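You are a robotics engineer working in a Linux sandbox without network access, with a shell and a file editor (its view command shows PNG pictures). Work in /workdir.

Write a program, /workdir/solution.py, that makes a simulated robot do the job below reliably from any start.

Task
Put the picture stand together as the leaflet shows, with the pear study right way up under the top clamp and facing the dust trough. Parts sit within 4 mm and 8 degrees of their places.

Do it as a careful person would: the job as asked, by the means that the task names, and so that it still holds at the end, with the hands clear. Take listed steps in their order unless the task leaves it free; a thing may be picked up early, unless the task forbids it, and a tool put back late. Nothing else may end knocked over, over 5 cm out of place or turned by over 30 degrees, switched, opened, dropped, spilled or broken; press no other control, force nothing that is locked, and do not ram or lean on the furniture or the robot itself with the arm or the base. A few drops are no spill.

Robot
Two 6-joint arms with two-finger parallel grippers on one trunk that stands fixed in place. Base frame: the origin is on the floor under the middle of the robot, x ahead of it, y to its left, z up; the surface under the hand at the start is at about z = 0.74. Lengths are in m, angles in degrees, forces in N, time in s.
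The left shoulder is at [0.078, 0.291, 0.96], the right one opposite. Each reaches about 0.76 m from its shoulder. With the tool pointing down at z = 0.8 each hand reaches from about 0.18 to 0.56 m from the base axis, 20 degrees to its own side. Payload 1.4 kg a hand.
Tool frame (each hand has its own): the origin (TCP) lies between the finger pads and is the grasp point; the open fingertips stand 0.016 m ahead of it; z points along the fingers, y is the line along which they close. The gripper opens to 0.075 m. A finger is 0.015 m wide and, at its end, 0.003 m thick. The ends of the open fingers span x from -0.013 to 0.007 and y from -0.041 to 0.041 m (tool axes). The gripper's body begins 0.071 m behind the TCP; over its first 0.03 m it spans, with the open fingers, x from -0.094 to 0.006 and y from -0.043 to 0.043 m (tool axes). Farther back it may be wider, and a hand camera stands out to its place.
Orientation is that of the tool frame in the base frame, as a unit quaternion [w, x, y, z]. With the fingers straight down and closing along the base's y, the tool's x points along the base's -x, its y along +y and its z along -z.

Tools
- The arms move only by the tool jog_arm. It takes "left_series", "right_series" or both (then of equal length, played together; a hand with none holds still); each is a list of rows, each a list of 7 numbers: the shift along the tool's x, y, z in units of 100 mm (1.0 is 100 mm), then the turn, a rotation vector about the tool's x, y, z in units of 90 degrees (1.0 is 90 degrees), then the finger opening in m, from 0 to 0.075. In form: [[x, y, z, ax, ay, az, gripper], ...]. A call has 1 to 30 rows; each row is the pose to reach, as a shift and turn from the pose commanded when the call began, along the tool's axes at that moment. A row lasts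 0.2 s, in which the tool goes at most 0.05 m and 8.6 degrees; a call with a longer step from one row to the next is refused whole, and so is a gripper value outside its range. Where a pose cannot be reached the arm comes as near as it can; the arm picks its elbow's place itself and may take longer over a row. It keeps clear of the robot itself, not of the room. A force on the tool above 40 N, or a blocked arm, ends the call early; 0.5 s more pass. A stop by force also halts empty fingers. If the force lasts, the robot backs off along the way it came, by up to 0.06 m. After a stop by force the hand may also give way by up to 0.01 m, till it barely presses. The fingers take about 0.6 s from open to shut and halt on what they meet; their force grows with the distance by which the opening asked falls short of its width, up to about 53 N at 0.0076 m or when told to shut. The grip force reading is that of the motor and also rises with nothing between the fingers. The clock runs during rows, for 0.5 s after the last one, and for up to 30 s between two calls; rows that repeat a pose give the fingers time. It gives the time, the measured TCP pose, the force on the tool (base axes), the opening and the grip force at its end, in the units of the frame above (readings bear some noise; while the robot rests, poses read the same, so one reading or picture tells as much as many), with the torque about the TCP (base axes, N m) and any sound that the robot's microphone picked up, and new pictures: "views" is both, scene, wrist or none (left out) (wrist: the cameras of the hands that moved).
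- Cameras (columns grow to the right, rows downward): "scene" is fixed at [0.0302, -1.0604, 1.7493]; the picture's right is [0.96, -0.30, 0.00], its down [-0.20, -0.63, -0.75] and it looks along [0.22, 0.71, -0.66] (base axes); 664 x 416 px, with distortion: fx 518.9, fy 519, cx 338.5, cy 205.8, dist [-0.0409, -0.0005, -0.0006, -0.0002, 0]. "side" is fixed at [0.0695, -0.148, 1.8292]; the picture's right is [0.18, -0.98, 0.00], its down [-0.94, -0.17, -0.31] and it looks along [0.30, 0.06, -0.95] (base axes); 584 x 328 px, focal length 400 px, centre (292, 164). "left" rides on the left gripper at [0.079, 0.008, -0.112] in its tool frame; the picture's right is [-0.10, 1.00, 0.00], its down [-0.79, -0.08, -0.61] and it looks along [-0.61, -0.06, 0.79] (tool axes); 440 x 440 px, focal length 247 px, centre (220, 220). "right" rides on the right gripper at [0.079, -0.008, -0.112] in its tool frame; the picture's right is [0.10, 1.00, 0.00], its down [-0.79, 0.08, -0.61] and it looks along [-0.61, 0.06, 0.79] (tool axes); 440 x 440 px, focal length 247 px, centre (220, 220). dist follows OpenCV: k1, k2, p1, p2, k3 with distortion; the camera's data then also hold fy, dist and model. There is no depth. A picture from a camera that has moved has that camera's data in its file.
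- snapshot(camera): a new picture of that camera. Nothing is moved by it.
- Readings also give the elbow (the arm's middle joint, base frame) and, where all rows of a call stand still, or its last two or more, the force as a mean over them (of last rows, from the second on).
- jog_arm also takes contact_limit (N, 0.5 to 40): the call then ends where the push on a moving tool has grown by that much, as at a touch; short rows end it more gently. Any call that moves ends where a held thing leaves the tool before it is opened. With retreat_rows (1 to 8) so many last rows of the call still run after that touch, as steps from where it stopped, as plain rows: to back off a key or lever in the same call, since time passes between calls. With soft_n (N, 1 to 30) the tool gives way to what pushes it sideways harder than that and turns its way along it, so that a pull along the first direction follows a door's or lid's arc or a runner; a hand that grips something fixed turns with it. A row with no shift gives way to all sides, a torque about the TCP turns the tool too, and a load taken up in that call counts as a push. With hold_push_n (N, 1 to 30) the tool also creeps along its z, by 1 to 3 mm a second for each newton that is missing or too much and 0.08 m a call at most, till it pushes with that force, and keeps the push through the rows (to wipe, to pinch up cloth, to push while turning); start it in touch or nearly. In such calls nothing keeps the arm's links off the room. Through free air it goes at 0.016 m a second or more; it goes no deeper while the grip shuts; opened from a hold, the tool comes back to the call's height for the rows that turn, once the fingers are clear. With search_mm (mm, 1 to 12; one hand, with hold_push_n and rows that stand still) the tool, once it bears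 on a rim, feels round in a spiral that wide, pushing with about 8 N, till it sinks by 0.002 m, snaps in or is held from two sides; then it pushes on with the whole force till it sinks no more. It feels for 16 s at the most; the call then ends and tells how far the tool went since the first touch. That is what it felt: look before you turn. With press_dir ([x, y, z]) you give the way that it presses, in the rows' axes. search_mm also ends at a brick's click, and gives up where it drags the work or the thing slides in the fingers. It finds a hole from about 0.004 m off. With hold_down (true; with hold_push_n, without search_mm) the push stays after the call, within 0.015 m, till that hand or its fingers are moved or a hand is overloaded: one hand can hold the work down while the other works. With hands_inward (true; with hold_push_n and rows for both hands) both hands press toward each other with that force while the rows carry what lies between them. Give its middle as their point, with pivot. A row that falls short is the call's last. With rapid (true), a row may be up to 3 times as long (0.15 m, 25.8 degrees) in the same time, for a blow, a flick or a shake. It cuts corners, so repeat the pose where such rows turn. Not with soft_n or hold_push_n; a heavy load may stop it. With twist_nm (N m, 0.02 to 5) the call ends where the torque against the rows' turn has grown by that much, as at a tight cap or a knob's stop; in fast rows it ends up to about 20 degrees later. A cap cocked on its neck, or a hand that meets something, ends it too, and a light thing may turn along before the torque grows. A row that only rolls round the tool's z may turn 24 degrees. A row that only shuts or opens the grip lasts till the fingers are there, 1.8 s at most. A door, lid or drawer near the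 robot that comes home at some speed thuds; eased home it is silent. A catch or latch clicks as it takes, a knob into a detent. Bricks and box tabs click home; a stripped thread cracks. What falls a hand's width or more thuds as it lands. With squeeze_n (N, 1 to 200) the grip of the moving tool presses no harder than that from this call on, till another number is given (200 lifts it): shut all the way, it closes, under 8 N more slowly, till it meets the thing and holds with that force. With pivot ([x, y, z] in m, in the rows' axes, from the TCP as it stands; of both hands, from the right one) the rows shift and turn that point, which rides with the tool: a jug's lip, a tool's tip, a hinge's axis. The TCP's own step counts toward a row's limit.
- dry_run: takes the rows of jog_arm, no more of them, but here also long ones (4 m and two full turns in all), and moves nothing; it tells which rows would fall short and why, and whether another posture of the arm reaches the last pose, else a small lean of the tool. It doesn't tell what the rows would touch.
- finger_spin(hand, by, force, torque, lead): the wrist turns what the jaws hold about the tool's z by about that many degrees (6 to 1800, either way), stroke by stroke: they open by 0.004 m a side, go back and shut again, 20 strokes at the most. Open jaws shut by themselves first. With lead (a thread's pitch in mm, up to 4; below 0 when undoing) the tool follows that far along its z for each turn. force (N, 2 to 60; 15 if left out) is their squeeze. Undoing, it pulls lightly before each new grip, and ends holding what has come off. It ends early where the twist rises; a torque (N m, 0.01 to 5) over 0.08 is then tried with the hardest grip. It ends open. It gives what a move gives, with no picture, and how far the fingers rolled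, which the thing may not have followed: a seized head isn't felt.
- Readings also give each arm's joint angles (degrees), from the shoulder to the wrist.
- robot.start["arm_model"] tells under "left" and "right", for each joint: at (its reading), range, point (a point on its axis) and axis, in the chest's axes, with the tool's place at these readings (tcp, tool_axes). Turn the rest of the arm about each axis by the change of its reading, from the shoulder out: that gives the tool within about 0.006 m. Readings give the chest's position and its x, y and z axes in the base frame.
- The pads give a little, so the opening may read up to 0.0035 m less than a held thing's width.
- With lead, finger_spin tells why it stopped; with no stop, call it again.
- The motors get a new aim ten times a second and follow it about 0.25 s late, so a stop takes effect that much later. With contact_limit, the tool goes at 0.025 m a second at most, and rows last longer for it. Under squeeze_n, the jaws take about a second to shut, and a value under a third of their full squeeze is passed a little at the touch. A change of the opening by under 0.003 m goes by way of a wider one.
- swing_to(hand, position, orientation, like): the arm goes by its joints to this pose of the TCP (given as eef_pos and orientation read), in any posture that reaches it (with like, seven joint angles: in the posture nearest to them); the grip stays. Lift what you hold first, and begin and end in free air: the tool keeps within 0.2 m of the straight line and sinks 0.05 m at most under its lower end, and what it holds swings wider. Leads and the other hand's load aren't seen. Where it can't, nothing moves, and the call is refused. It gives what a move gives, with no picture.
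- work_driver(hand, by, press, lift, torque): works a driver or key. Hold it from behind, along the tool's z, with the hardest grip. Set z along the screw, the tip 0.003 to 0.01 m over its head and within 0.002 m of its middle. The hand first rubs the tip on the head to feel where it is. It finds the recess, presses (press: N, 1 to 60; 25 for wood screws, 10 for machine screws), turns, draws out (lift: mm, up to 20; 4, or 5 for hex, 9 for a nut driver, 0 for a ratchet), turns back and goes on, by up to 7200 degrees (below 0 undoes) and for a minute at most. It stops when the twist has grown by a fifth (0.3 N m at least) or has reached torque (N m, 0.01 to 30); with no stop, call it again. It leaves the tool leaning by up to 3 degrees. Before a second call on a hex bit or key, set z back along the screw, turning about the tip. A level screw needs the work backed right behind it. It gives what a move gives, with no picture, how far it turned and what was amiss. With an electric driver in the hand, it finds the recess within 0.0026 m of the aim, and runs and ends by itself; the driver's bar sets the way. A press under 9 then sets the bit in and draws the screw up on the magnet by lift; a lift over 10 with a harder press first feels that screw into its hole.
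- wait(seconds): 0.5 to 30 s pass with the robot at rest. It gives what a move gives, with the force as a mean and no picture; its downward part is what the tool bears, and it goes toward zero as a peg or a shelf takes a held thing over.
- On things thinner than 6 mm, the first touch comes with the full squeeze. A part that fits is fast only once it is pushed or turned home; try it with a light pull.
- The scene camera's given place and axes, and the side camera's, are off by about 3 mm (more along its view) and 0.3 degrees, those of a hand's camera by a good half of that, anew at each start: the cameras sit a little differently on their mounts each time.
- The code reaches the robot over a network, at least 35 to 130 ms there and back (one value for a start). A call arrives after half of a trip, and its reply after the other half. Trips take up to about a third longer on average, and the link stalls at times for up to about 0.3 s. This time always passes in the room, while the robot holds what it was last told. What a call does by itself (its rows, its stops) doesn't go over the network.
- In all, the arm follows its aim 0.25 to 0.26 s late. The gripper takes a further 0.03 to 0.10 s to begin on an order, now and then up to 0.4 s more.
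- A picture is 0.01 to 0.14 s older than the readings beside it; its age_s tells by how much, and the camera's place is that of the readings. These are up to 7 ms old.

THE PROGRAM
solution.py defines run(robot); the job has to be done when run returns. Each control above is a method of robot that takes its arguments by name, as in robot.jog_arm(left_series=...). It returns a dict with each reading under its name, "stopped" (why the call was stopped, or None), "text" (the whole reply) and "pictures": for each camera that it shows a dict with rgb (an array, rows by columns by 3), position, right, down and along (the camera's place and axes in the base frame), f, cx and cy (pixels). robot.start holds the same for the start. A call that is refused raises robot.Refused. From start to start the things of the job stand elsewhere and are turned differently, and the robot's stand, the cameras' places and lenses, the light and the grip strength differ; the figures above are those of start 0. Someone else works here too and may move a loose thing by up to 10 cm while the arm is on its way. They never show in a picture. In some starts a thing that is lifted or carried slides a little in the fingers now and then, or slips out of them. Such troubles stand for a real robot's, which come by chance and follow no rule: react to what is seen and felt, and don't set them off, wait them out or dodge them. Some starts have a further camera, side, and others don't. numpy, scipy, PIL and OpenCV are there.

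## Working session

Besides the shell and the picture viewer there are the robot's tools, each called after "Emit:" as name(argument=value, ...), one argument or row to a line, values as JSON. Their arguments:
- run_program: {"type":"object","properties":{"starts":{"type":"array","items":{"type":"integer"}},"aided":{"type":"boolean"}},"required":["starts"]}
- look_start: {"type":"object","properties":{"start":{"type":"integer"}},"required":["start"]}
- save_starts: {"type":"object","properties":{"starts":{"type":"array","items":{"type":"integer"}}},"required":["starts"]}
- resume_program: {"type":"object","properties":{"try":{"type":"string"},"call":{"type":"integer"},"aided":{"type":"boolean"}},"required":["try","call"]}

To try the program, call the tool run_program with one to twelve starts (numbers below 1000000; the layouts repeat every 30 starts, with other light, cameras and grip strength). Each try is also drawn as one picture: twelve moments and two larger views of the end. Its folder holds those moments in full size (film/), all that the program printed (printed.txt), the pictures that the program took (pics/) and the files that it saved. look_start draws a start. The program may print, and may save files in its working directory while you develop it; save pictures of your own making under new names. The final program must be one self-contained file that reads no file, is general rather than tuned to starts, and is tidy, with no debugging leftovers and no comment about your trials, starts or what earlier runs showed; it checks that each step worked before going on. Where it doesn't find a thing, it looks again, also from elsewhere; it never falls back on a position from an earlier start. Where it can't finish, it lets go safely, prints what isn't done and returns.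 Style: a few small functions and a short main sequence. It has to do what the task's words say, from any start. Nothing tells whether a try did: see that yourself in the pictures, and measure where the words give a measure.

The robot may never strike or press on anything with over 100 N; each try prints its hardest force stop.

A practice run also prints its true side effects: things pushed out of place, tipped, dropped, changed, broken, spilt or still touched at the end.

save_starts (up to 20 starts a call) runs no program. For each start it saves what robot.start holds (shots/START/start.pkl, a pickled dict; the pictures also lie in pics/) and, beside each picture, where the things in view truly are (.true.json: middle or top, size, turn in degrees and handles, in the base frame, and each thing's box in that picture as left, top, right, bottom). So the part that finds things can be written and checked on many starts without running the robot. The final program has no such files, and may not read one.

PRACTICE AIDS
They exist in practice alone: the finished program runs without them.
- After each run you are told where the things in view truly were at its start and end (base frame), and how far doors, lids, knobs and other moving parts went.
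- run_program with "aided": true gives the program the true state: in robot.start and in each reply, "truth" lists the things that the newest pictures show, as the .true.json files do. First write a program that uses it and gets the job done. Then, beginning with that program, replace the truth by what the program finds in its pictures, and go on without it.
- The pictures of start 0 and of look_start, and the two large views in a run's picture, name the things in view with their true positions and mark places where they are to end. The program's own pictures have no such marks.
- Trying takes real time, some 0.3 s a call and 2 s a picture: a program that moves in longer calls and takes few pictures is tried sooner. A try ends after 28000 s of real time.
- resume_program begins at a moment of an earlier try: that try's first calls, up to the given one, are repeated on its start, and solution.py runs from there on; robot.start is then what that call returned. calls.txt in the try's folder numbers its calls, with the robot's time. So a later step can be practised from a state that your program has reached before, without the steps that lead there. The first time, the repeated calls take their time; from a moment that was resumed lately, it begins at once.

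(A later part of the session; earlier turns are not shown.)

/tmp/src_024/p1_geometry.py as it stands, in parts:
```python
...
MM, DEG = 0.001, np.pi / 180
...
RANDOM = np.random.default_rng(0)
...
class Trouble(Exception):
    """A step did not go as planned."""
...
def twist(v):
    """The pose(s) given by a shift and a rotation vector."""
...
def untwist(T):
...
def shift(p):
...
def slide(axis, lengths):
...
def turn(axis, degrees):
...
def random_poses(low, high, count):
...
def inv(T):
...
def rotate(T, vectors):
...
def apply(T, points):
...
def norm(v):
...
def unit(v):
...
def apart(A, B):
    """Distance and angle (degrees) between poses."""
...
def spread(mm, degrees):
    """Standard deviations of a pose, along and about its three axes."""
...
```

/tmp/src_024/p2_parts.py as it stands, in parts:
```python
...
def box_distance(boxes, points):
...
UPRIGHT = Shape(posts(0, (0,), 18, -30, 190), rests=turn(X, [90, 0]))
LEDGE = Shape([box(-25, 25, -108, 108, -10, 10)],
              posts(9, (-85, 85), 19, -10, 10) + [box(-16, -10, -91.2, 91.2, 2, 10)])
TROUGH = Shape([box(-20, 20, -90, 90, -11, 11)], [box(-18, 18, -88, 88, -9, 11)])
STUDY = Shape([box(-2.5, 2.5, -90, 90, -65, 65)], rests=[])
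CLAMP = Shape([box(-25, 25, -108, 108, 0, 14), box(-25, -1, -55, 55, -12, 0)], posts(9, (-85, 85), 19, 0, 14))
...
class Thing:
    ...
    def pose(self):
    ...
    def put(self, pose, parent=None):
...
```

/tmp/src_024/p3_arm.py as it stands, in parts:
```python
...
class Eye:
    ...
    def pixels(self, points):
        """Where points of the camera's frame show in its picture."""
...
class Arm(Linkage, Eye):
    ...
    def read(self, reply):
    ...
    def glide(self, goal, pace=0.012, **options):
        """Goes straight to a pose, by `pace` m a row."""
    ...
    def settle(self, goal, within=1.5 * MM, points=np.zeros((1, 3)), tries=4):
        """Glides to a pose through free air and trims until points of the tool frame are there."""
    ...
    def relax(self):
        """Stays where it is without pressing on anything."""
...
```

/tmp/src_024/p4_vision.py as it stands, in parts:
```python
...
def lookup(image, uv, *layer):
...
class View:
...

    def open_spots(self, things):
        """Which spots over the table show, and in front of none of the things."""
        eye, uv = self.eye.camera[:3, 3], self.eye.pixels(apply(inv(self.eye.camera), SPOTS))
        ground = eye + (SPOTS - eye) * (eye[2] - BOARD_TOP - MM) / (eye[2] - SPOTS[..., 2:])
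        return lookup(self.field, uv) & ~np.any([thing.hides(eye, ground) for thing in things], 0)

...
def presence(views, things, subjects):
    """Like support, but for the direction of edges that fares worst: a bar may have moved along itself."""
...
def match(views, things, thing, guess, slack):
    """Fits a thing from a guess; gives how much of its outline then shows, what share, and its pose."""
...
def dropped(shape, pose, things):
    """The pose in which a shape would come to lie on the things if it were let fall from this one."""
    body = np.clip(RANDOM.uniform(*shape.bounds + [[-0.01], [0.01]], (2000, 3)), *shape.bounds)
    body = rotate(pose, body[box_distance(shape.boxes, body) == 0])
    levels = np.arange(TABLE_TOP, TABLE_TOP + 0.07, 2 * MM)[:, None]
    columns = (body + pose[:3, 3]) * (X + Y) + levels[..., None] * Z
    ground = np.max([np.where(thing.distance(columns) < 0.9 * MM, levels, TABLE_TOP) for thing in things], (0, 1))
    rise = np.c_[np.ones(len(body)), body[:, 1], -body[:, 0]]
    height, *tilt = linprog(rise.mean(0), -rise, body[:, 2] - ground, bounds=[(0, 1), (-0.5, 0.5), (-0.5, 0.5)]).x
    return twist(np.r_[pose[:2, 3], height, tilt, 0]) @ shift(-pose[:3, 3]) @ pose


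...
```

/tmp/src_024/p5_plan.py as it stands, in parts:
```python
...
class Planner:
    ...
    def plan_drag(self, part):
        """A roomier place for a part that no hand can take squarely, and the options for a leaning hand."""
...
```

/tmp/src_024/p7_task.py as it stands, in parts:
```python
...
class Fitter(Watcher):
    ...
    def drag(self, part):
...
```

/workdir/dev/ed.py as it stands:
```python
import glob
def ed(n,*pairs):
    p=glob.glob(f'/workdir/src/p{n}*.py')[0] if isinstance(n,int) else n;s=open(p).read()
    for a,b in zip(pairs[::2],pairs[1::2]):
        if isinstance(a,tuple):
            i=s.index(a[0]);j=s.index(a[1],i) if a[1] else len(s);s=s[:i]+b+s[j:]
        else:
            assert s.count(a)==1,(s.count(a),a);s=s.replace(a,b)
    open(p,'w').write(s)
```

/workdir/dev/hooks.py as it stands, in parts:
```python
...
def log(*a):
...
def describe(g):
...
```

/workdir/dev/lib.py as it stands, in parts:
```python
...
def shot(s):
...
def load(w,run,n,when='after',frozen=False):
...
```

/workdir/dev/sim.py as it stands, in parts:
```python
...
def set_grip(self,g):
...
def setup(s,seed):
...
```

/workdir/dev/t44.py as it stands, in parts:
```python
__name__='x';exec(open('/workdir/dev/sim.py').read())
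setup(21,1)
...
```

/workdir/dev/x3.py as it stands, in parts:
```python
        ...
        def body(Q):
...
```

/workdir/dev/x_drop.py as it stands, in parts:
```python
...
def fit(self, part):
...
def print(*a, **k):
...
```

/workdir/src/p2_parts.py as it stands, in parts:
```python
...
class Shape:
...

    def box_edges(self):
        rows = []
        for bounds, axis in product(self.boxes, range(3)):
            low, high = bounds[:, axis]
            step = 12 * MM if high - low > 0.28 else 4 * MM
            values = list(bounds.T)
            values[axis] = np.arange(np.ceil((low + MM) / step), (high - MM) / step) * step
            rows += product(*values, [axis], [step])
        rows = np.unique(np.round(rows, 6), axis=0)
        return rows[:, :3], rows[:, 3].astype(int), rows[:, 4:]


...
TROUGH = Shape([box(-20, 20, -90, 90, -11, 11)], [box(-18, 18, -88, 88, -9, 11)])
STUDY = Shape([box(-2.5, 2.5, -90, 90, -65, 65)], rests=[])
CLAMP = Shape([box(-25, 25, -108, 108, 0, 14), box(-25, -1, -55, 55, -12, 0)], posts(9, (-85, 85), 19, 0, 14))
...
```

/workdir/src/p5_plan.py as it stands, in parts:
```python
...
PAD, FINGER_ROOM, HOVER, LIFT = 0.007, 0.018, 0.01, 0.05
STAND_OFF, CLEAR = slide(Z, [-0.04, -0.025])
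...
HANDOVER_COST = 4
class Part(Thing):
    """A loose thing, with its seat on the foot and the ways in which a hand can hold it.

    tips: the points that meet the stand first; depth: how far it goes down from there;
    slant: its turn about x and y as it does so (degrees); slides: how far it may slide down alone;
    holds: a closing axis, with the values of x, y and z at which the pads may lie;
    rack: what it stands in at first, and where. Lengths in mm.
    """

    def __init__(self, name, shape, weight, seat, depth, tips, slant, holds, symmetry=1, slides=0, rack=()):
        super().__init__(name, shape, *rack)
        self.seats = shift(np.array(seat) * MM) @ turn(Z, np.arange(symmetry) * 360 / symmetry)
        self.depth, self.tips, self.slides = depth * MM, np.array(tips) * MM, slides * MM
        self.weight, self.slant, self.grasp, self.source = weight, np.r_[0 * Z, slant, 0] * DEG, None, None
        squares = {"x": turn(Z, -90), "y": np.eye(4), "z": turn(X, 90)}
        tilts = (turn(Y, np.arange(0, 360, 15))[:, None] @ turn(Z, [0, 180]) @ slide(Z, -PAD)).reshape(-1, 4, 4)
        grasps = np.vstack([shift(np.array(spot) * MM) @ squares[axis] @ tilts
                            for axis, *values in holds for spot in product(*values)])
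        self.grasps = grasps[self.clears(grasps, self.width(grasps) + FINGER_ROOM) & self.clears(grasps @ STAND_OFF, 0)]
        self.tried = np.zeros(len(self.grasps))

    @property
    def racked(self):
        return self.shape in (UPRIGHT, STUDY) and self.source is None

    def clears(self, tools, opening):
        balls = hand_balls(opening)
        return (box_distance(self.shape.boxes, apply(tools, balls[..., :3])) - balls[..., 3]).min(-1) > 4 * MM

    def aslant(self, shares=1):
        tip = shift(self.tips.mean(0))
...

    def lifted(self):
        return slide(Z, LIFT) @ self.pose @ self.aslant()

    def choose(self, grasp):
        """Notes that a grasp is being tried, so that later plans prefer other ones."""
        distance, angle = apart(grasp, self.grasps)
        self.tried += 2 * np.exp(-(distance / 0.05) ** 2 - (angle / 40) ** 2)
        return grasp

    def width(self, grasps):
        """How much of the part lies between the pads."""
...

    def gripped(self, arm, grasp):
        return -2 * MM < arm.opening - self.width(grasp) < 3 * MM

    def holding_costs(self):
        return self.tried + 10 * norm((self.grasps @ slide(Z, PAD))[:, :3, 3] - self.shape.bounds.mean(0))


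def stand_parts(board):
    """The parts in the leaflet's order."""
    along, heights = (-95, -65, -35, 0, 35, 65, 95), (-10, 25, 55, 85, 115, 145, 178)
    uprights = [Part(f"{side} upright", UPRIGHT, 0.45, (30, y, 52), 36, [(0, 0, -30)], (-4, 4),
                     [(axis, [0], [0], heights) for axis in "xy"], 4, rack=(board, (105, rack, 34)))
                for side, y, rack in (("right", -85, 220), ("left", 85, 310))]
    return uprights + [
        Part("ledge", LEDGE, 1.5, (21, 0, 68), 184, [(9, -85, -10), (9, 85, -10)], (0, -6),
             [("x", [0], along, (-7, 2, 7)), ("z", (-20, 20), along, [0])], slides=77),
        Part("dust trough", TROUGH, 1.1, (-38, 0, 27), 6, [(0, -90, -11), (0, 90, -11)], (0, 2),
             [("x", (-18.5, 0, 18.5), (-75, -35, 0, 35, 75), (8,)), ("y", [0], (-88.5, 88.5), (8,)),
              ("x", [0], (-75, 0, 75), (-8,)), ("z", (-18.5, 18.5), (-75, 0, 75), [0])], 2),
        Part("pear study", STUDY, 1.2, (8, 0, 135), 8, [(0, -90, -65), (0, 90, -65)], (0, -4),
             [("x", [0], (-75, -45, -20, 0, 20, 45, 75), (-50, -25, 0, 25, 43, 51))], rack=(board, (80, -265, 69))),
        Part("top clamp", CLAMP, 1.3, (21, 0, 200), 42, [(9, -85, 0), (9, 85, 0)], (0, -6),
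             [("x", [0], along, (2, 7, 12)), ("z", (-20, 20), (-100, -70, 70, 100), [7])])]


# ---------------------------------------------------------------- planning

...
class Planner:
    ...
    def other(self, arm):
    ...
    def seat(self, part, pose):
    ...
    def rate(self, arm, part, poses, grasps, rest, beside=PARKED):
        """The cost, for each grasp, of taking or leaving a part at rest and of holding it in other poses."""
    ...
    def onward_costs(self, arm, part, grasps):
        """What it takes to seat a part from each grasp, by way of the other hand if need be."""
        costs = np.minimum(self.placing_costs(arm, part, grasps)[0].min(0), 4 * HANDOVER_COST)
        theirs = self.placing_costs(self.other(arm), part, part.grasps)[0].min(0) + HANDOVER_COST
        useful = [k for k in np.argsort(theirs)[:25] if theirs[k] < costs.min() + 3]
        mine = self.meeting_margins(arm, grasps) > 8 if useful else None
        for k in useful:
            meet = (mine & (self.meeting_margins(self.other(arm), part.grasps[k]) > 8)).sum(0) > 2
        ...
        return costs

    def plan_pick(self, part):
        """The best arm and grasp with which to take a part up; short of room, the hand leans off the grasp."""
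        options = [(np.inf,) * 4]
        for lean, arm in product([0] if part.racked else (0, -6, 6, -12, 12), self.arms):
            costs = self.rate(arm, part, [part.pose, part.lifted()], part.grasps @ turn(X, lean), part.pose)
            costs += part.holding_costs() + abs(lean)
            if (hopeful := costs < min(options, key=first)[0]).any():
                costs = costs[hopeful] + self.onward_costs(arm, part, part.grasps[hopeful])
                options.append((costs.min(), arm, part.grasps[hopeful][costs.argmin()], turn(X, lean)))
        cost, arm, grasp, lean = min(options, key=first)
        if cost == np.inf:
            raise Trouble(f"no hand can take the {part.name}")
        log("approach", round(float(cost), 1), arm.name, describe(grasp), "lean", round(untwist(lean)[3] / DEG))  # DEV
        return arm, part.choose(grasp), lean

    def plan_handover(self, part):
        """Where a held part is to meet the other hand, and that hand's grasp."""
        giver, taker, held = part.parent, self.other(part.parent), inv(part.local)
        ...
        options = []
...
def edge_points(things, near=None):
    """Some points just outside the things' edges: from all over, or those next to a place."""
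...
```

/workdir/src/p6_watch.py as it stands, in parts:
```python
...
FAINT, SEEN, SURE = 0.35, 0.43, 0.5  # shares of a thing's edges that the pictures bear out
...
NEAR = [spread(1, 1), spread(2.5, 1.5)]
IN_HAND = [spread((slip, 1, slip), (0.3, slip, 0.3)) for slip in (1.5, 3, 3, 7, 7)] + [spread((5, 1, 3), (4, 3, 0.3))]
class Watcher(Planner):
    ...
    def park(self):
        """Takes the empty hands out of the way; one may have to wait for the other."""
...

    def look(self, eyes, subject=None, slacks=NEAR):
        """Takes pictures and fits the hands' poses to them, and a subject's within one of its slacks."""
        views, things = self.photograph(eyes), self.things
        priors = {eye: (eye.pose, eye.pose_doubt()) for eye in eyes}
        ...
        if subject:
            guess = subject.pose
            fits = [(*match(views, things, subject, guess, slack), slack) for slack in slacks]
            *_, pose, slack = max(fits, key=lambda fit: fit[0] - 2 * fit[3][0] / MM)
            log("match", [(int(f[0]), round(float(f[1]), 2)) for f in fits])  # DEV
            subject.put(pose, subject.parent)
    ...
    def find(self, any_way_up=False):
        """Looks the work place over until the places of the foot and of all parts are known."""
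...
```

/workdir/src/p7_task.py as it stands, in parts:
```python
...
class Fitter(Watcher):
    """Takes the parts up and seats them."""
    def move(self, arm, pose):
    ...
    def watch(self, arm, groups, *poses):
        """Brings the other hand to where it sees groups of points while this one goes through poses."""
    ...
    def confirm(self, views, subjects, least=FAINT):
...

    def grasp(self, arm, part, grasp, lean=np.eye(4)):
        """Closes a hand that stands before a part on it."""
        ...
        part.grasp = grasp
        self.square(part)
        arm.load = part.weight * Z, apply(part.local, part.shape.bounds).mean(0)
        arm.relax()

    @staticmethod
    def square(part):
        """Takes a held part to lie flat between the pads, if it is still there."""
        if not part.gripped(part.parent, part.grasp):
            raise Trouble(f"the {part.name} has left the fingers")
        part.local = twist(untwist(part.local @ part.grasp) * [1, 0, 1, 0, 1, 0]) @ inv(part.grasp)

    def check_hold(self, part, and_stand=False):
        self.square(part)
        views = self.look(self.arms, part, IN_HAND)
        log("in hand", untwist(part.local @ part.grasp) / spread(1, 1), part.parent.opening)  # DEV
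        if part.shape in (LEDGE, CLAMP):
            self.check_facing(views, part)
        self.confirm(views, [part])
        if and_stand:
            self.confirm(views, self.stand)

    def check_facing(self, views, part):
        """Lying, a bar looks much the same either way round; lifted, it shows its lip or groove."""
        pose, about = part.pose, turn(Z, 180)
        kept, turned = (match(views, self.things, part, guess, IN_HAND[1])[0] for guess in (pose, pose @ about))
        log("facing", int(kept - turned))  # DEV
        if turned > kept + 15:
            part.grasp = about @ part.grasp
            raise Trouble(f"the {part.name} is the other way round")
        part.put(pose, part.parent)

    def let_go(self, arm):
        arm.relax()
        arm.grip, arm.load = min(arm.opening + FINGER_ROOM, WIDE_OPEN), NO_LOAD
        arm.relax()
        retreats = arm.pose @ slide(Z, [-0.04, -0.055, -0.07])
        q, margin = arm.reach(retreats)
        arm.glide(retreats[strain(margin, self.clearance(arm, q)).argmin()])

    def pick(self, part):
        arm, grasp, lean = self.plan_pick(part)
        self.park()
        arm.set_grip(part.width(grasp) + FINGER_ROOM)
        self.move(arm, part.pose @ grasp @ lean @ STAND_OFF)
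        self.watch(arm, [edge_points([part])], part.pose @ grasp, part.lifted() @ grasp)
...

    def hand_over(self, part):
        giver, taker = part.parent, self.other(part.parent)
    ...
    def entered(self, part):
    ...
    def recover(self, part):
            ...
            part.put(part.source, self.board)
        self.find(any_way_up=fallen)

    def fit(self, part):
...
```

```bash
cd /workdir; dev/s runs/028_*
```

```text
## 028_start60B 0.7 F 0.77 id ledg 0.8 id clam 0.88 id trou 0.76 
36 upri P2.3 58 g1 69 
70 upri !! heard: thud !! FORCED DROP F 0.19 id upri 0.69 
122 upri !! no hand can take the right upright F 0.42 id upri 0.73 
168 upri !! no hand can take the right upright F 0.4 id upri 0.88 
214 upri !! no hand can take the right upright F 0.54 
260 upri !! no hand can take the right upright !! GAVEUP too many troubles 
260 upri P2.2 54 g1 ih7,4,-1 55 
286 upri !! FORCED DROP F 0.61 
318 upri ih11,2,-2 38 s79 ih11,2,-1 46 s77 ih18,3,7 42 z8 ih25,5,6 51 s28 !! the foot is not where it should be F 0.2 id foot 0.5 F 0.17 id foot 0.56 F 0.22 id foot 0.83 
424 upri ih29,4,9 59 s72 ih32,0,11 49 s73 ih33,-2,12 43 z-9 !! stopped in row 4 (left hand): the arm was  F 0.22 id trou 0.79 id foot 0.5 F 0.17 id foot 0.83 id clam 0.61 
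507 upri ih32,-1,22 41 s74 ih32,0,22 46 s75 ih32,-1,24 43 z15 ih32,-2,24 46 s75 ih31,-4,27 44 z15 ih31,-5,28 46 s61 ih31,-5,28 45 z17 ih31,-6,28 49 s66 ih31,-6,29 49 z17 !! the left upright does not go in F 0.44 id clam 0.6 
658 upri ih30,-7,30 45 s25 !! the foot is not where it should be !! GAVEUP too many troubles 
end rss 436 cpu 143.0244 real 1630.1524
## 028_start61B 0.8 F 0.79 id ledg 0.77 id trou 0.77 id clam 0.86 
40 upri P2.3 52 g1 61 
68 upri !! heard: thud !! FORCED DROP F 0.16 id upri 0.7 
122 upri !! no hand can take the right upright F 0.36 id upri 0.66 
166 upri !! no hand can take the right upright F 0.34 id upri 0.81 
208 upri !! no hand can take the right upright F 0.59 
256 upri !! no hand can take the right upright !! GAVEUP too many troubles 
256 upri P2.1 59 g1 50 
286 upri !! FORCED DROP  S1:0.41 F 0.07 id upri 0.82 F 0.56 
379 upri !! no hand can take the left upright F 0.55 
427 upri !! no hand can take the left upright F 0.57 
469 upri !! no hand can take the left upright F 0.57 
515 upri !! no hand can take the left upright !! GAVEUP too many troubles 
515 trou P2.5 55 g1 59 
543 trou !! heard: thud !! FORCED DROP F 0.09 id trou 0.73 
597 trou P7.1 30 !! the dust trough is not where it should be F 0.16 id trou 0.49 F 0.39 id trou 0.73 
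688 trou P2.5 52 g2 63 
716 trou 64 s79 66 s80 66 z1 65 s77 66 z-6 v S1:0.77 
end rss 582 cpu 156.8604 real 1478.2025
## 028_start62B 0.77 F 0.8 id clam 0.89 id trou 0.73 id ledg 0.84 
38 upri P2.3 50 g1 55 
66 upri !! heard: thud !! FORCED DROP F 0.68 
94 upri 33 !! the right upright is not where it should b F 0.61 
129 upri 41 s71 !! stopped in row 6 (right hand): the arm was F 0.59 
174 upri !! stopped in row 5 (right hand): the arm was F 0.62 
202 upri !! stopped in row 5 (right hand): the arm was !! GAVEUP too many troubles 
end rss 417 cpu 41.4482 real 669.008
## 028_start63B 0.75 F 0.74 id trou 0.77 id clam 0.88 id ledg 0.75 
36 upri P2.6 63 g1 63 
66 upri !! FORCED DROP F 0.17 id upri 0.7 
122 upri !! no hand can take the right upright F 0.42 id upri 0.8 
170 upri !! no hand can take the right upright F 0.39 id upri 0.5 
216 upri !! no hand can take the right upright F 0.38 id upri 0.81 
260 upri !! no hand can take the right upright !! GAVEUP too many troubles 
260 upri P2.3 57 g1 62 
288 upri !! FORCED DROP F 0.05 id upri 0.4 F 0.1 id upri 0.74 
376 upri !! no hand can take the left upright F 0.42 id upri 0.79 
422 upri !! no hand can take the left upright F 0.56 
470 upri !! no hand can take the left upright F 0.63 
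518 upri !! no hand can take the left upright !! GAVEUP too many troubles 
518 trou P2.5 55 g1 46 
546 trou !! FORCED DROP F 0.11 id trou 0.64 
604 trou P2.6 66 g1 55 
630 trou 52 s78 53 s72 57 z-7 v S1:0.76 
end rss 614 cpu 137.3261 real 1294.7467
## 028_start64B 0.79 F 0.72 id clam 0.87 id trou 0.73 id ledg 0.76 
30 upri P2.4 50 g2 40 
58 upri !! FORCED DROP F 0.59 
90 upri 39 s70 ih12,-2,-4 35 s75 ih12,0,-7 60 z-4 ih16,1,-8 47 s10 !! the foot is not where it should be F 0.18 id foot 0.78 
166 upri ih16,3,-9 38 s70 ih18,2,-3 50 s70 !! stopped in row 14 (right hand): the arm wa F 0.51 
226 upri ih17,-5,9 47 s70 ih12,-14,28 50 s69 ih14,-24,48 46 z-12 !! a straight move is out of reach F 0.45 id ledg 0.82 
293 upri H ih15,-24,48 41 g2 
328 upri 35 !! the right upright is not where it should b !! GAVEUP too many troubles 
end rss 390 cpu 61.9214 real 977.2354
## 028_start65B 0.76 !! row 5: the arm would meet the robot's body F 0.74 id ledg 0.75 id clam 0.91 id trou 0.7 
34 upri P2.6 65 g1 60 
62 upri !! heard: thud !! FORCED DROP F 0.19 id upri 0.78 
116 upri !! no hand can take the right upright F 0.47 id upri 0.78 
160 upri !! no hand can take the right upright !! row 14: the arm would meet the robot's bod F 0.52 
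204 upri !! no hand can take the right upright F 0.47 id upri 0.75 
252 upri !! no hand can take the right upright !! GAVEUP too many troubles 
252 upri P2.2 64 g1 53 
284 upri !! FORCED DROP !! row 7: the arm would meet the robot's body F 0.55 id clam 0.59 F 0.5 id ledg 0.78 id clam 0.55 !! row 7: the arm would meet the robot's body F 0.4 id ledg 0.62 id clam 0.49 
352 upri ih4,-7,-5 41 s60 ih1,-9,-4 39 s61 !! stopped in row 8 (left hand): the arm was  F 0.31 id clam 0.59 id ledg 0.44 F 0.33 id ledg 0.51 F 0.32 id clam 0.51 !! in recover the ledge is not to be seen 
442 upri !! stopped in row 7 (left hand): the arm was  F 0.33 id ledg 0.45 F 0.32 id clam 0.62 id ledg 0.57 F 0.31 id ledg 0.62 id clam 0.66 
504 upri !! stopped in row 6 (left hand): the arm was  F 0.27 id clam 0.73 F 0.27 id ledg 0.62 id clam 0.74 F 0.3 id ledg 0.54 !! in recover the ledge is not to be seen 
566 upri !! stopped in row 6 (left hand): the arm was  !! GAVEUP too many troubles 
end rss 413 cpu 361.1895 real 2024.3022
```

```bash
cd /workdir; cat > dev/t49.py <<'E'
import glob,re,numpy as np,collections
tot=collections.Counter();n=0
for r in sorted(glob.glob('/workdir/runs/018_*')+glob.glob('/workdir/runs/02[024]_*')+glob.glob('/workdir/runs/03*')):
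    try:L=open(r+'/log.txt').read().splitlines()
    except:continue
    last=None;out=[];n+=1
    for l in L:
        m=re.match(r'\[(\d+) (\d+)s\] (.*)',l)
        if not m:continue
        t,x=int(m[2]),m[3]
        if x.startswith('====='):part=x.split(' state')[0].split()[-1]
        if x.startswith('closed'):last=None;t0=t
        if x.startswith('touch'):last=None
        if x.startswith('in hand'):
            v=np.array([float(a) for a in re.findall(r'-?\d+\.\d+',x)][:6])
            if last is not None and np.abs(v-last).max()>3.5:out.append('%s@%d(+%d) %s'%(part,t,t-t0,(v-last).round().astype(int)[[0,2,4]]))
            last=v
        if x.startswith('TROUBLE') and 'left the' in x:out.append('OUT %s@%d(+%d)'%(part,t,t-t0))
    if out:print(r[14:],*out[:6],sep=' | ')
print(n)
E
python3 dev/t49.py
```

```text
018_start0 | ledge@307(+21) [-9  1 -1]
018_start15 | upright@217(+29) [4 3 0] | trough@455(+30) [ 0  6 -2] | clamp@792(+33) [1 0 4]
018_start21 | OUT ledge@274(+3) | OUT ledge@389(+15)
018_start5 | trough@543(+87) [ 0  5 -3] | clamp@746(+36) [0 0 5]
020_start33 | upright@303(+191) [5 3 0] | upright@309(+197) [5 3 0] | study@827(+32) [-2  4  4]
020_start41 | clamp@754(+82) [ 0  1 -4]
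020_start42 | ledge@329(+29) [-1  0  4]
022_start36 | trough@536(+36) [-1  6 -1] | study@646(+31) [-4  2  4] | OUT clamp@841(+4)
022_start50 | study@674(+32) [-5  4 -1]
022_start53 | OUT ledge@386(+24) | study@807(+31) [6 1 0]
024_start35 | clamp@862(+38) [3 6 1]
024_start43 | clamp@970(+31) [-2  4 -1]
024_start46 | ledge@346(+32) [ 2 -2 -4] | OUT study@560(+22)
024_start47 | ledge@331(+23) [2 4 0] | clamp@778(+27) [ 0 -1  6]
37
```

```bash
cd /workdir; grep -h "look.*upright" runs/028_start62/log.txt | sed -n 3,4p;grep -h "look.*upright" runs/028_start64/log.txt | sed -n 3p; grep -h "look.*left upright" runs/028_start60/log.txt | sed -n 2,3p; grep -h "look.*left upright" runs/028_start65/log.txt | sed -n 3p; cat dev/v.py
```

```text
[105 177s] look 13 ['left', 'right'] ('right upright', [0.36, 0.73])
[142 236s] look 18 ['left', 'right'] ('right upright', [0.58, 0.68])
[103 165s] look 13 ['left', 'right'] ('right upright', [0.24, 0.6])
[286 422s] look 34 ['left', 'right'] ('left upright', [0.76, 0.71])
[327 475s] look 39 ['left', 'right'] ('left upright', [0.74, 0.66])
[363 592s] look 44 ['left', 'right'] ('left upright', [0.63, 0.5])
"""v.py RUN n [n...] [RUN n ...]: contact sheet of looks"""
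import sys,cv2,numpy as np,os
ims=[]
for a in sys.argv[1:]:
    if '_' in a: run=a
    else: ims.append(cv2.imread(f'/workdir/runs/{run}/look{int(a):03d}.jpg'))
W=max(i.shape[1] for i in ims);rows=[];row=[]
W=max(W,1760)
if len(ims)>3 and W==1760:W*=2
for i in ims:
    if sum(r.shape[1] for r in row)+i.shape[1]>W:rows.append(row);row=[]
    row.append(i)
rows.append(row)
pad=lambda i,h,w:cv2.copyMakeBorder(i,0,h-i.shape[0],0,w-i.shape[1],0)
rows=[np.hstack([pad(i,max(j.shape[0] for j in r),i.shape[1]) for i in r]) for r in rows]
im=np.vstack([pad(r,r.shape[0],W)[:int(r.shape[0]*.8)] for r in rows]);k=min(1,int(os.environ.get('S',1500))/W,1300/im.shape[0])
cv2.imwrite('/workdir/pics/a.png',cv2.resize(im,None,fx=k,fy=k,interpolation=cv2.INTER_AREA))
```

```bash
cd /workdir; S=1600 ./py dev/v.py 028_start62 13 028_start64 13 028_start60 39 028_start65 44
```

```text
(no output)
```

View /workdir/pics/a.png

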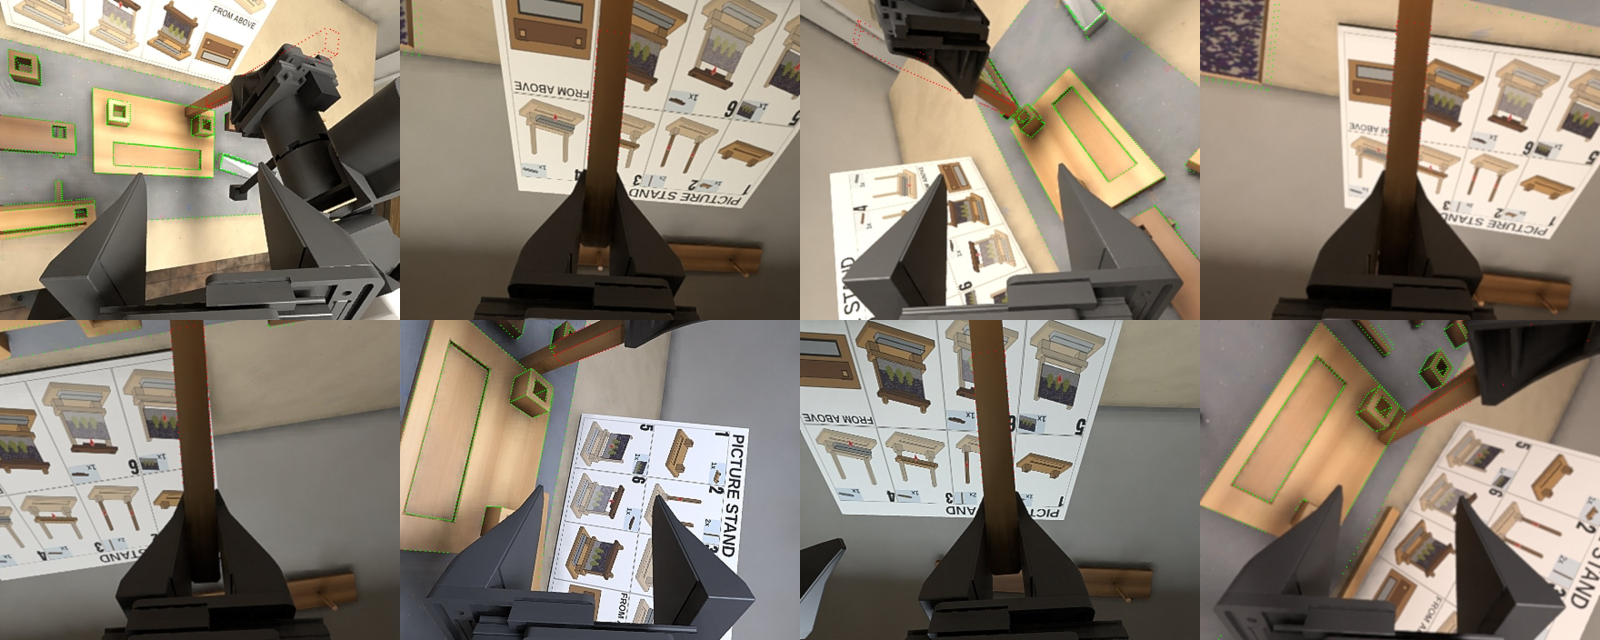

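```bash
cd /workdir; cat > dev/t50.py <<'E'
exec(open('/workdir/dev/lib.py').read())
G=np.mgrid[-2.6:-2:1,90:-90:-1,65:-65:-1][:,0].T*MM
ims=[]
for run in sorted(glob.glob('runs/02[24]_*')):
  w=Fitter(shot(int(run.split('start')[1])%30));st=w.parts[4];best=(0,None)
  for f in sorted(glob.glob(run+'/look*.pkl')):
    d=pickle.load(open(f,'rb'))
    if d['subject']!='pear study' or d['after']['pear study'][1] not in('left','right'):continue
    vs,_=load(w,run.split('/')[1],int(f[-7:-4]),frozen=True)
    for v in vs:
        e=(inv(st.pose)@v.eye.camera)[:3,3];uv=v.eye.pixels(apply(inv(v.eye.camera)@st.pose,G));m=-unit(e)[0]*lookup(v.field,uv).mean()
        if m>best[0]:best=(m,cv2.remap(v.rgb,uv.astype(np.float32),None,1).clip(0,255).astype(np.uint8))
  if best[0]:ims.append(best[1])
ims+=[0*ims[0]]*(-len(ims)%6)
cv2.imwrite('pics/a.png',np.vstack([np.hstack(ims[i:i+6]) for i in range(0,len(ims),6)])[...,::-1])
E
./py dev/t50.py
```

```text
(no output)
```

View /workdir/pics/a.png

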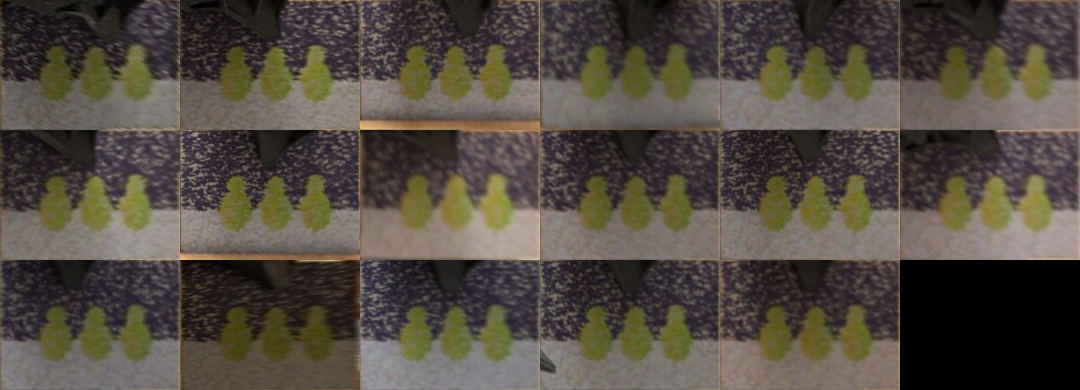

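```bash
cd /workdir; cp -r src /tmp/src_028; cd dev; python3 - <<'E'
from ed import ed
ed(2,"rests=[])","rests=turn(Y, [90]))")
ed(5,'''    holds: a closing axis, with the values of x, y and z at which the pads may lie;
''','''    holds: a closing axis, the values of x, y and z at which the pads may lie, and a penalty;
''',
('        grasps = np.vstack([shift(np.array(spot)','    @property\n    def racked'),'''        pads, penalties = zip(*((shift(np.array(spot) * MM) @ squares[axis], penalty)
                                for axis, *values, penalty in holds for spot in product(*values)))
        grasps = np.vstack([pad @ tilts for pad in pads])
        clear = self.clears(grasps, self.width(grasps) + FINGER_ROOM) & self.clears(grasps @ STAND_OFF, 0)
        self.grasps, self.penalties = grasps[clear], np.repeat(penalties, len(tilts))[clear]

''',
'''    def lifted(self):
        return slide(Z, LIFT) @ self.pose @ self.aslant()
''','''    def lifted(self, lean):
        return slide(Z, LIFT * (1 + abs(lean) / 20)) @ self.pose @ self.aslant()
''',
"        self.tried += 2 * np.exp(","        self.penalties = self.penalties + 2 * np.exp(",
"return self.tried + 10","return self.penalties + 10",
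('    def gripped(self','    def holding_costs'),'''    def gripped(self, arm, grasp, lean=0):
        return -2 * MM < arm.opening - self.width(grasp) < (3 + abs(lean) / 6) * MM

''',
('    along, heights = (-95','# ---------------------------------------------------------------- planning'),'''    along, heights, rarely = (-95, -65, -35, 0, 35, 65, 95), (-10, 25, 55, 85, 115, 145, 178), 15
    uprights = [Part(f"{side} upright", UPRIGHT, 0.45, (30, y, 52), 36, [(0, 0, -30)], (-4, 4),
                     [("x", [0], [0], heights, 0), ("x", [0], (-5, 5), heights, rarely),
                      ("y", [0], [0], heights, 0), ("y", (-5, 5), [0], heights, rarely)],
                     symmetry=4, rack=(board, (105, rack, 34)))
                for side, y, rack in (("right", -85, 220), ("left", 85, 310))]
    return uprights + [
        Part("ledge", LEDGE, 1.5, (21, 0, 68), 184, [(9, -85, -10), (9, 85, -10)], (0, -6),
             [("x", [0], along, (-7, 2, 7), 0), ("z", (-20, 20), along, [0], 0)], slides=77),
        Part("dust trough", TROUGH, 1.1, (-38, 0, 27), 6, [(0, -90, -11), (0, 90, -11)], (0, 2),
             [("x", (-18.5, 0, 18.5), (-75, -35, 0, 35, 75), [8], 0), ("y", [0], (-88.5, 88.5), [8], 0),
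              ("x", [0], (-75, 0, 75), [-8], 0), ("z", (-18.5, 18.5), (-75, 0, 75), [0], 0)], symmetry=2),
        Part("pear study", STUDY, 1.2, (8, 0, 135), 8, [(0, -90, -65), (0, 90, -65)], (0, -4),
             [("x", [0], (-75, -45, -20, 0, 20, 45, 75), (-50, -25, 0, 25, 43, 51), 0),
              ("x", [0], (-88, 88), range(-50, 51, 25), rarely), ("x", [0], range(-75, 76, 25), (-63, 63), rarely)],
             rack=(board, (80, -265, 69))),
        Part("top clamp", CLAMP, 1.3, (21, 0, 200), 42, [(9, -85, 0), (9, 85, 0)], (0, -6),
             [("x", [0], along, (2, 7, 12), 0), ("z", (-20, 20), (-100, -70, 70, 100), [7], 0)])]


def leaning(degrees):
    """A hand's turn about its fingertips that raises one finger and lowers the other."""
    return slide(Z, 0.022) @ turn(X, degrees) @ slide(Z, -0.022)


''',
"part.grasps)[0].min(0) + HANDOVER_COST","part.grasps)[0].min(0) + part.penalties + HANDOVER_COST",
('    def plan_pick','    def plan_handover'),'''    def plan_pick(self, part):
        """The best arm, grasp and lean with which to take a part up, if there are any."""
        options = [(np.inf,)]
        leans = [0] if part.racked else (0, -10, 10, -20, 20, -28, 28, -36, 36) if part.shape is STUDY else (0, -6, 6, -12, 12)
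        for lean, arm in product(leans, self.arms):
            costs = self.rate(arm, part, [part.pose, part.lifted(lean)], part.grasps @ leaning(lean), part.pose)
            costs += part.holding_costs() + abs(lean)
            hopeful = costs < min(options, key=first)[0]
            if lean and hopeful.any():
                hopeful[hopeful] = part.clears(part.grasps[hopeful] @ leaning(lean), part.width(part.grasps[hopeful]) + FINGER_ROOM, 0)
            if hopeful.any():
                costs = costs[hopeful] + self.onward_costs(arm, part, part.grasps[hopeful])
                options.append((costs.min(), arm, part.grasps[hopeful][costs.argmin()], lean))
        if len(options) > 1: log("approach", *(lambda c, a, g, l: (round(float(c), 1), a.name, describe(g), "lean", l))(*min(options, key=first)))  # DEV
        return min(options, key=first)[1:]

''',
"    def clears(self, tools, opening):","    def clears(self, tools, opening, gap=4 * MM):",".min(-1) > 4 * MM",".min(-1) > gap")
E
cd ..; cat > dev/t51.py <<'E'
__name__='x';exec(open('/workdir/dev/sim.py').read())
def log(*a):pass
for s in map(int,sys.argv[1:]):
  setup(s,3);st=W.parts[4];st.source=st.pose
  for p in W.parts[:4]:p.put(W.seat(p,p.pose),W.foot)
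  print(s,W.board.pose[:2,3],len(st.grasps))
  for x,y in [(-.13,-.3),(-.11,-.22),(-.13,-.22),(-.17,-.1),(-.05,-.36),(-.12,-.36),(-.05,-.26),(0,-.26),(.05,-.26),(-.05,-.16),(-.1,0)]:
    o=[];t=time.time()
    for yaw in (0,30,60,90,135):
        st.put(dropped(STUDY,W.board.pose@shift(np.array([x,y,0]))@turn(Z,yaw)@turn(Y,90),[t for t in W.things if t is not st]),W.board)
        r=W.plan_pick(st);o.append('%d:%s'%(np.arccos(abs(st.pose[2,0]))/DEG,r and (r[0].name[0]+str(abs(r[2]))) or '-'))
    print((x,y),*o,'%.1fs'%((time.time()-t)/5))
E
./py dev/t51.py 16 > /tmp/a & ./py dev/t51.py 13 > /tmp/b; wait; cat /tmp/a /tmp/b
```

```text
16 [ 0.41 -0.05] 752
(-0.13, -0.3) 0:- 0:- 0:r36 0:- 0:- 1.1s
(-0.11, -0.22) 0:- 0:- 0:- 0:- 0:- 0.9s
(-0.13, -0.22) 0:- 0:- 0:- 0:- 0:- 0.9s
(-0.17, -0.1) 6:- 4:- 4:- 5:- 4:- 0.7s
(-0.05, -0.36) 0:- 0:r36 6:l20 0:- 6:r28 0.9s
(-0.12, -0.36) 0:- 0:- 0:- 0:- 0:r36 0.8s
(-0.05, -0.26) 0:- 0:- 6:r20 0:- 5:- 0.8s
(0, -0.26) 10:r20 7:r20 7:r20 8:r20 7:l36 0.8s
(0.05, -0.26) 16:r36 11:r20 10:r28 12:r36 10:r20 0.8s
(-0.05, -0.16) 13:l10 19:l36 13:l20 18:l10 19:l10 1.1s
(-0.1, 0) 19:r20 16:r20 16:r20 18:l20 15:l20 0.8s
13 [ 0.46 -0.2 ] 752
(-0.13, -0.3) 0:r36 0:r36 0:- 0:r36 0:- 0.5s
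(-0.11, -0.22) 0:l36 0:- 0:r36 0:l36 0:r36 0.8s
(-0.13, -0.22) 0:l36 0:- 0:r36 0:r36 0:r36 0.9s
(-0.17, -0.1) 6:- 4:- 4:- 5:- 4:- 0.8s
(-0.05, -0.36) 0:r36 0:r36 6:r20 0:r36 6:r28 0.5s
(-0.12, -0.36) 0:r36 0:r36 0:- 0:r36 0:- 0.4s
(-0.05, -0.26) 0:- 0:- 6:r36 0:- 5:- 0.4s
(0, -0.26) 10:- 7:r36 7:r28 8:- 7:r36 0.4s
(0.05, -0.26) 16:- 11:r28 10:r36 12:- 10:r28 0.5s
(-0.05, -0.16) 13:l0 19:l20 13:l10 18:l0 19:l0 0.9s
(-0.1, 0) 19:l20 16:l20 16:r20 18:l20 15:l20 0.8s
```

```bash
cd /workdir; cd dev; python3 - <<'E'
from ed import ed
ed(2,'''    def box_edges(self):''','''    def body(self):
        """Random points in the solid, many of them on its outside."""
        points = np.clip(RANDOM.uniform(*self.bounds + [[-0.01], [0.01]], (2000, 3)), *self.bounds)
        return points[box_distance(self.boxes, points) == 0]

    def box_edges(self):''')
ed(4,('    body = np.clip(RANDOM.uniform(*shape','    levels = '),"    body = rotate(pose, shape.body())\n",
'''    def open_spots(self''','''    def face_colours(self, study):
        """Rows of height, red, green and blue for spots that show on the study's front."""
        spots = np.mgrid[-2.5:-2, -80:81:4, -48:49:4].reshape(3, -1).T * MM
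        uv = self.eye.pixels(apply(inv(self.eye.camera) @ study.pose, spots))
        facing = unit(spots - (inv(study.pose) @ self.eye.camera)[:3, 3])[:, 0] > 0.2
        return np.c_[spots[:, 2], lookup(self.rgb.transpose(2, 0, 1), uv, slice(3)).T][lookup(self.field, uv) & facing]

    def open_spots(self''')
ed(5,'''    def holding_costs(self):''','''    def square(self, lean=0):
        """Takes the held part to lie flat between the pads, if it is still there."""
        if not self.gripped(self.parent, self.grasp, lean):
            raise Trouble(f"the {self.name} has left the fingers")
        self.local = twist(untwist(self.local @ self.grasp) * [1, 0, 1, 0, 1, 0]) @ inv(self.grasp)

    def slid(self):
        """The poses to which the held part may have slid down between the pads."""
        across = self.parent.pose[:3, 1]
        poses = slide(np.cross(across, np.cross(across, Z)), np.arange(0, 0.2, 0.012)) @ self.pose
        return poses[box_distance(self.shape.boxes, (inv(poses) @ self.parent.pose)[:, :3, 3]) < 0.012]

    def holding_costs(self):''',
'''    def plan_handover''','''    def plan_drag(self, part):
        """For a part that no hand can take: an arm to press on it, and that tool's first and last pose."""
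        start, others = part.pose, [thing for thing in self.things if thing is not part]
        spots = shift(part.shape.body())
        presses = spots @ random_poses(0, 0, len(spots)) @ slide(Z, -0.022)
        presses = presses[((start @ presses)[:, 2, 2] < -0.6) & part.clears(presses, 0, 2 * MM)]
        awkward = 50 * norm((presses @ slide(Z, 0.022))[:, :3, 3] - part.shape.bounds.mean(0))
        for length, heading in product((0.03, 0.06, 0.1), turn(Z, np.arange(0, 360, 45))):
            moved = shift(length * heading[:3, 0]) @ start
            part.put(dropped(part.shape, moved, others), self.board)
            helps = part.pose[2, 3] < start[2, 3] + 3 * MM and moved[0, 3] > 0.26 and self.plan_pick(part)
            part.put(start, self.board)
            for arm in self.arms if helps else ():
                costs = self.rate(arm, part, [moved], presses, start) + awkward
                if costs.min() < np.inf:
                    return arm, start @ presses[costs.argmin()], moved @ presses[costs.argmin()]
        raise Trouble(f"no hand can take the {part.name}")

    def plan_handover''')
ed(6,('    def look(self','        views, things ='),'''    def look(self, eyes, subject=None, slacks=NEAR, guesses=()):
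        """Takes pictures and fits the hands' poses to them, and a subject's within one of its slacks."""
''',('            guess = subject.pose\n','            log("match"'),'''            starts = [(subject.pose, slack) for slack in slacks] + [(guess, IN_HAND[3]) for guess in guesses]
            fits = [(*match(views, things, subject, guess, slack), slack, guess) for guess, slack in starts]
            *_, pose, slack, guess = max(fits, key=lambda fit: fit[0] - 2 * fit[3][0] / MM)
''')
ed(7,('    def grasp(self','    def let_go'),'''    @staticmethod
    def grasp(arm, part, grasp, lean=0):
        """Closes a hand that stands before a part on it."""
        before, tool = part.pose @ grasp @ np.array([CLEAR, np.eye(4)]) @ leaning(lean)
        arm.settle(before, 3 * MM)
        arm.settle(tool, 2 * MM)
        log("grasp error", untwist(inv(tool) @ arm.pose) / spread(1, 1))  # DEV
        if apart(arm.pose, tool)[0] > 8 * MM:
            raise Trouble(f"something keeps the fingers off the {part.name}")
        arm.set_grip(0)
        log("closed", arm.opening, untwist(inv(tool) @ arm.pose) / spread(1, 1))  # DEV
        if not part.gripped(arm, grasp, lean):
            raise Trouble(f"the fingers missed the {part.name}")
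        part.put(part.pose, arm)
        part.grasp = grasp
        part.square(lean)
        arm.load = part.weight * Z, apply(part.local, part.shape.bounds).mean(0)
        arm.relax()

    def check_hold(self, part, and_stand=False):
        """Looks how a part sits in the fingers."""
        part.square()
        arm, expected, slid = part.parent, part.pose, part.slid()
        views = self.look(self.arms, part, IN_HAND)
        if presence(views, self.things, [part]) < SURE:
            views = self.look(self.arms, part, IN_HAND, slid)
        log("in hand", untwist(part.local @ part.grasp) / spread(1, 1), part.parent.opening)  # DEV
        if (sunk := (expected - part.pose)[2, 3]) > 0.02:
            arm.glide(slide(Z, sunk) @ arm.pose)
            raise Trouble(f"the {part.name} has slid far in the fingers")
        if (about := self.wrong_way(views, part)) is not None:
            part.local, part.grasp = part.local @ about, about @ part.grasp
            raise Trouble(f"the {part.name} is the other way round")
        self.confirm(views, [part])
        if and_stand:
            self.confirm(views, self.stand)

    def wrong_way(self, views, part):
        """The half turn, if any, by which a held part differs from what it was taken for when it lay."""
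        if part.shape is STUDY:
            return picture_turn(*np.vstack([view.face_colours(part) for view in views]).T)
        if part.shape not in (LEDGE, CLAMP):
            return None
        pose = part.pose
        kept, turned = (match(views, self.things, part, guess, IN_HAND[1])[0] for guess in pose @ turn(Z, [0, 180]))
        log("facing", int(kept - turned))  # DEV
        part.put(pose, part.parent)
        return turn(Z, 180) if turned > kept + 15 else None

''',('    def pick(self','    def hand_over'),'''    def drag(self, part):
        """Presses the shut fingers on a part and draws it to where a hand can take it."""
        arm, start, end = self.plan_drag(part)
        self.park()
        arm.set_grip(MM)
        self.move(arm, start @ STAND_OFF)
        self.confirm(self.look([arm], part), [part], SEEN)
        arm.settle(start, 3 * MM)
        for goal, along in ((start, 0), (end, 2)):
            arm.glide(slide(Z, -5 * MM) @ goal, 4 * MM, push=along * unit((end - start)[:3, 3]) - 4 * Z)
        log("dragged", (end - start)[:3, 3] / MM, (arm.pose - end)[:3, 3] / MM)  # DEV
        self.let_go(arm)
        self.find(any_way_up=True)

    def pick(self, part):
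        if not (plan := self.plan_pick(part)):
            return self.drag(part)
        arm, grasp, lean = plan
        tool = part.choose(grasp) @ leaning(lean)
        self.park()
        arm.set_grip(part.width(grasp) + FINGER_ROOM)
        self.move(arm, part.pose @ tool @ STAND_OFF)
        self.watch(arm, [edge_points([part])], part.pose @ tool, part.lifted(lean) @ tool)
        self.confirm(self.look(self.arms, part), [part], SEEN)
        part.source = part.pose
        self.grasp(arm, part, grasp, lean)
        if not self.entered(part):
            arm.glide(part.lifted(lean) @ inv(part.local), 0.008)
            self.check_hold(part)

''',"                self.square(part)\n","                part.square()\n",
'''        self.find(any_way_up=fallen)
''','''        elif holder:
            self.watch(holder, [edge_points([part])], holder.pose)
            self.check_hold(part)
        self.find(any_way_up=fallen)
''')
s=open('/workdir/src/p4_vision.py').read().rstrip('\n')+'''


def picture_turn(height, red, green, blue):
    """The half turn, if any, that puts the yellow-green pears in front and the light cloth below them."""
    if min((height > 0.02).sum(), (height < -0.02).sum()) < 120:
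        return None
    yellow, light = (green - blue) / (green + blue + 10), red + green + blue
    log("picture", len(height), round(np.ptp(np.percentile(yellow, [30, 95])), 2), round(np.corrcoef(height, light)[0, 1], 2))  # DEV
    if np.ptp(np.percentile(yellow, [30, 95])) < 0.12:
        return turn(Z, 180)
    return turn(X, 180) if np.corrcoef(height, light)[0, 1] > 0 else None


'''
open('/workdir/src/p4_vision.py','w').write(s)
E
cd ..; cat > dev/t52.py <<'E'
exec(open('/workdir/dev/lib.py').read())
R=[[],[]]
def log(*a):R[K].append((*a[1:],run[5:],n))
for run in sorted(glob.glob('runs/02[24]_*')):
  w=Fitter(shot(int(run.split('start')[1])%30));st=w.parts[4]
  for f in sorted(glob.glob(run+'/look*.pkl')):
    d=pickle.load(open(f,'rb'));n=int(f[-7:-4])
    if d['subject']!='pear study' or d['after']['pear study'][1] not in('left','right'):continue
    vs,_=load(w,run.split('/')[1],n,frozen=True)
    for K in (0,1):
        w.wrong_way(vs,st);st.local=st.local@turn(Z,180)
for r in R:
    print(len(r));a=np.array([x[:3] for x in r]);print(np.percentile(a,[0,5,25,50,75,95,100],axis=0).T)
print(sorted(R[0],key=lambda x:x[1])[:3],sorted(R[0],key=lambda x:-x[2])[:3],sorted(R[1],key=lambda x:-x[1])[:3])
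E
./py dev/t52.py | sed 's/np.float..//g'
```

```text
Traceback (most recent call last):
  File "/workdir/dev/t52.py", line 5, in <module>
    w=Fitter(shot(int(run.split('start')[1])%30));st=w.parts[4]
             ~~~~^^^^^^^^^^^^^^^^^^^^^^^^^^^^^^^
  File "<string>", line 7, in shot
TypeError: 'list' object is not callable
```

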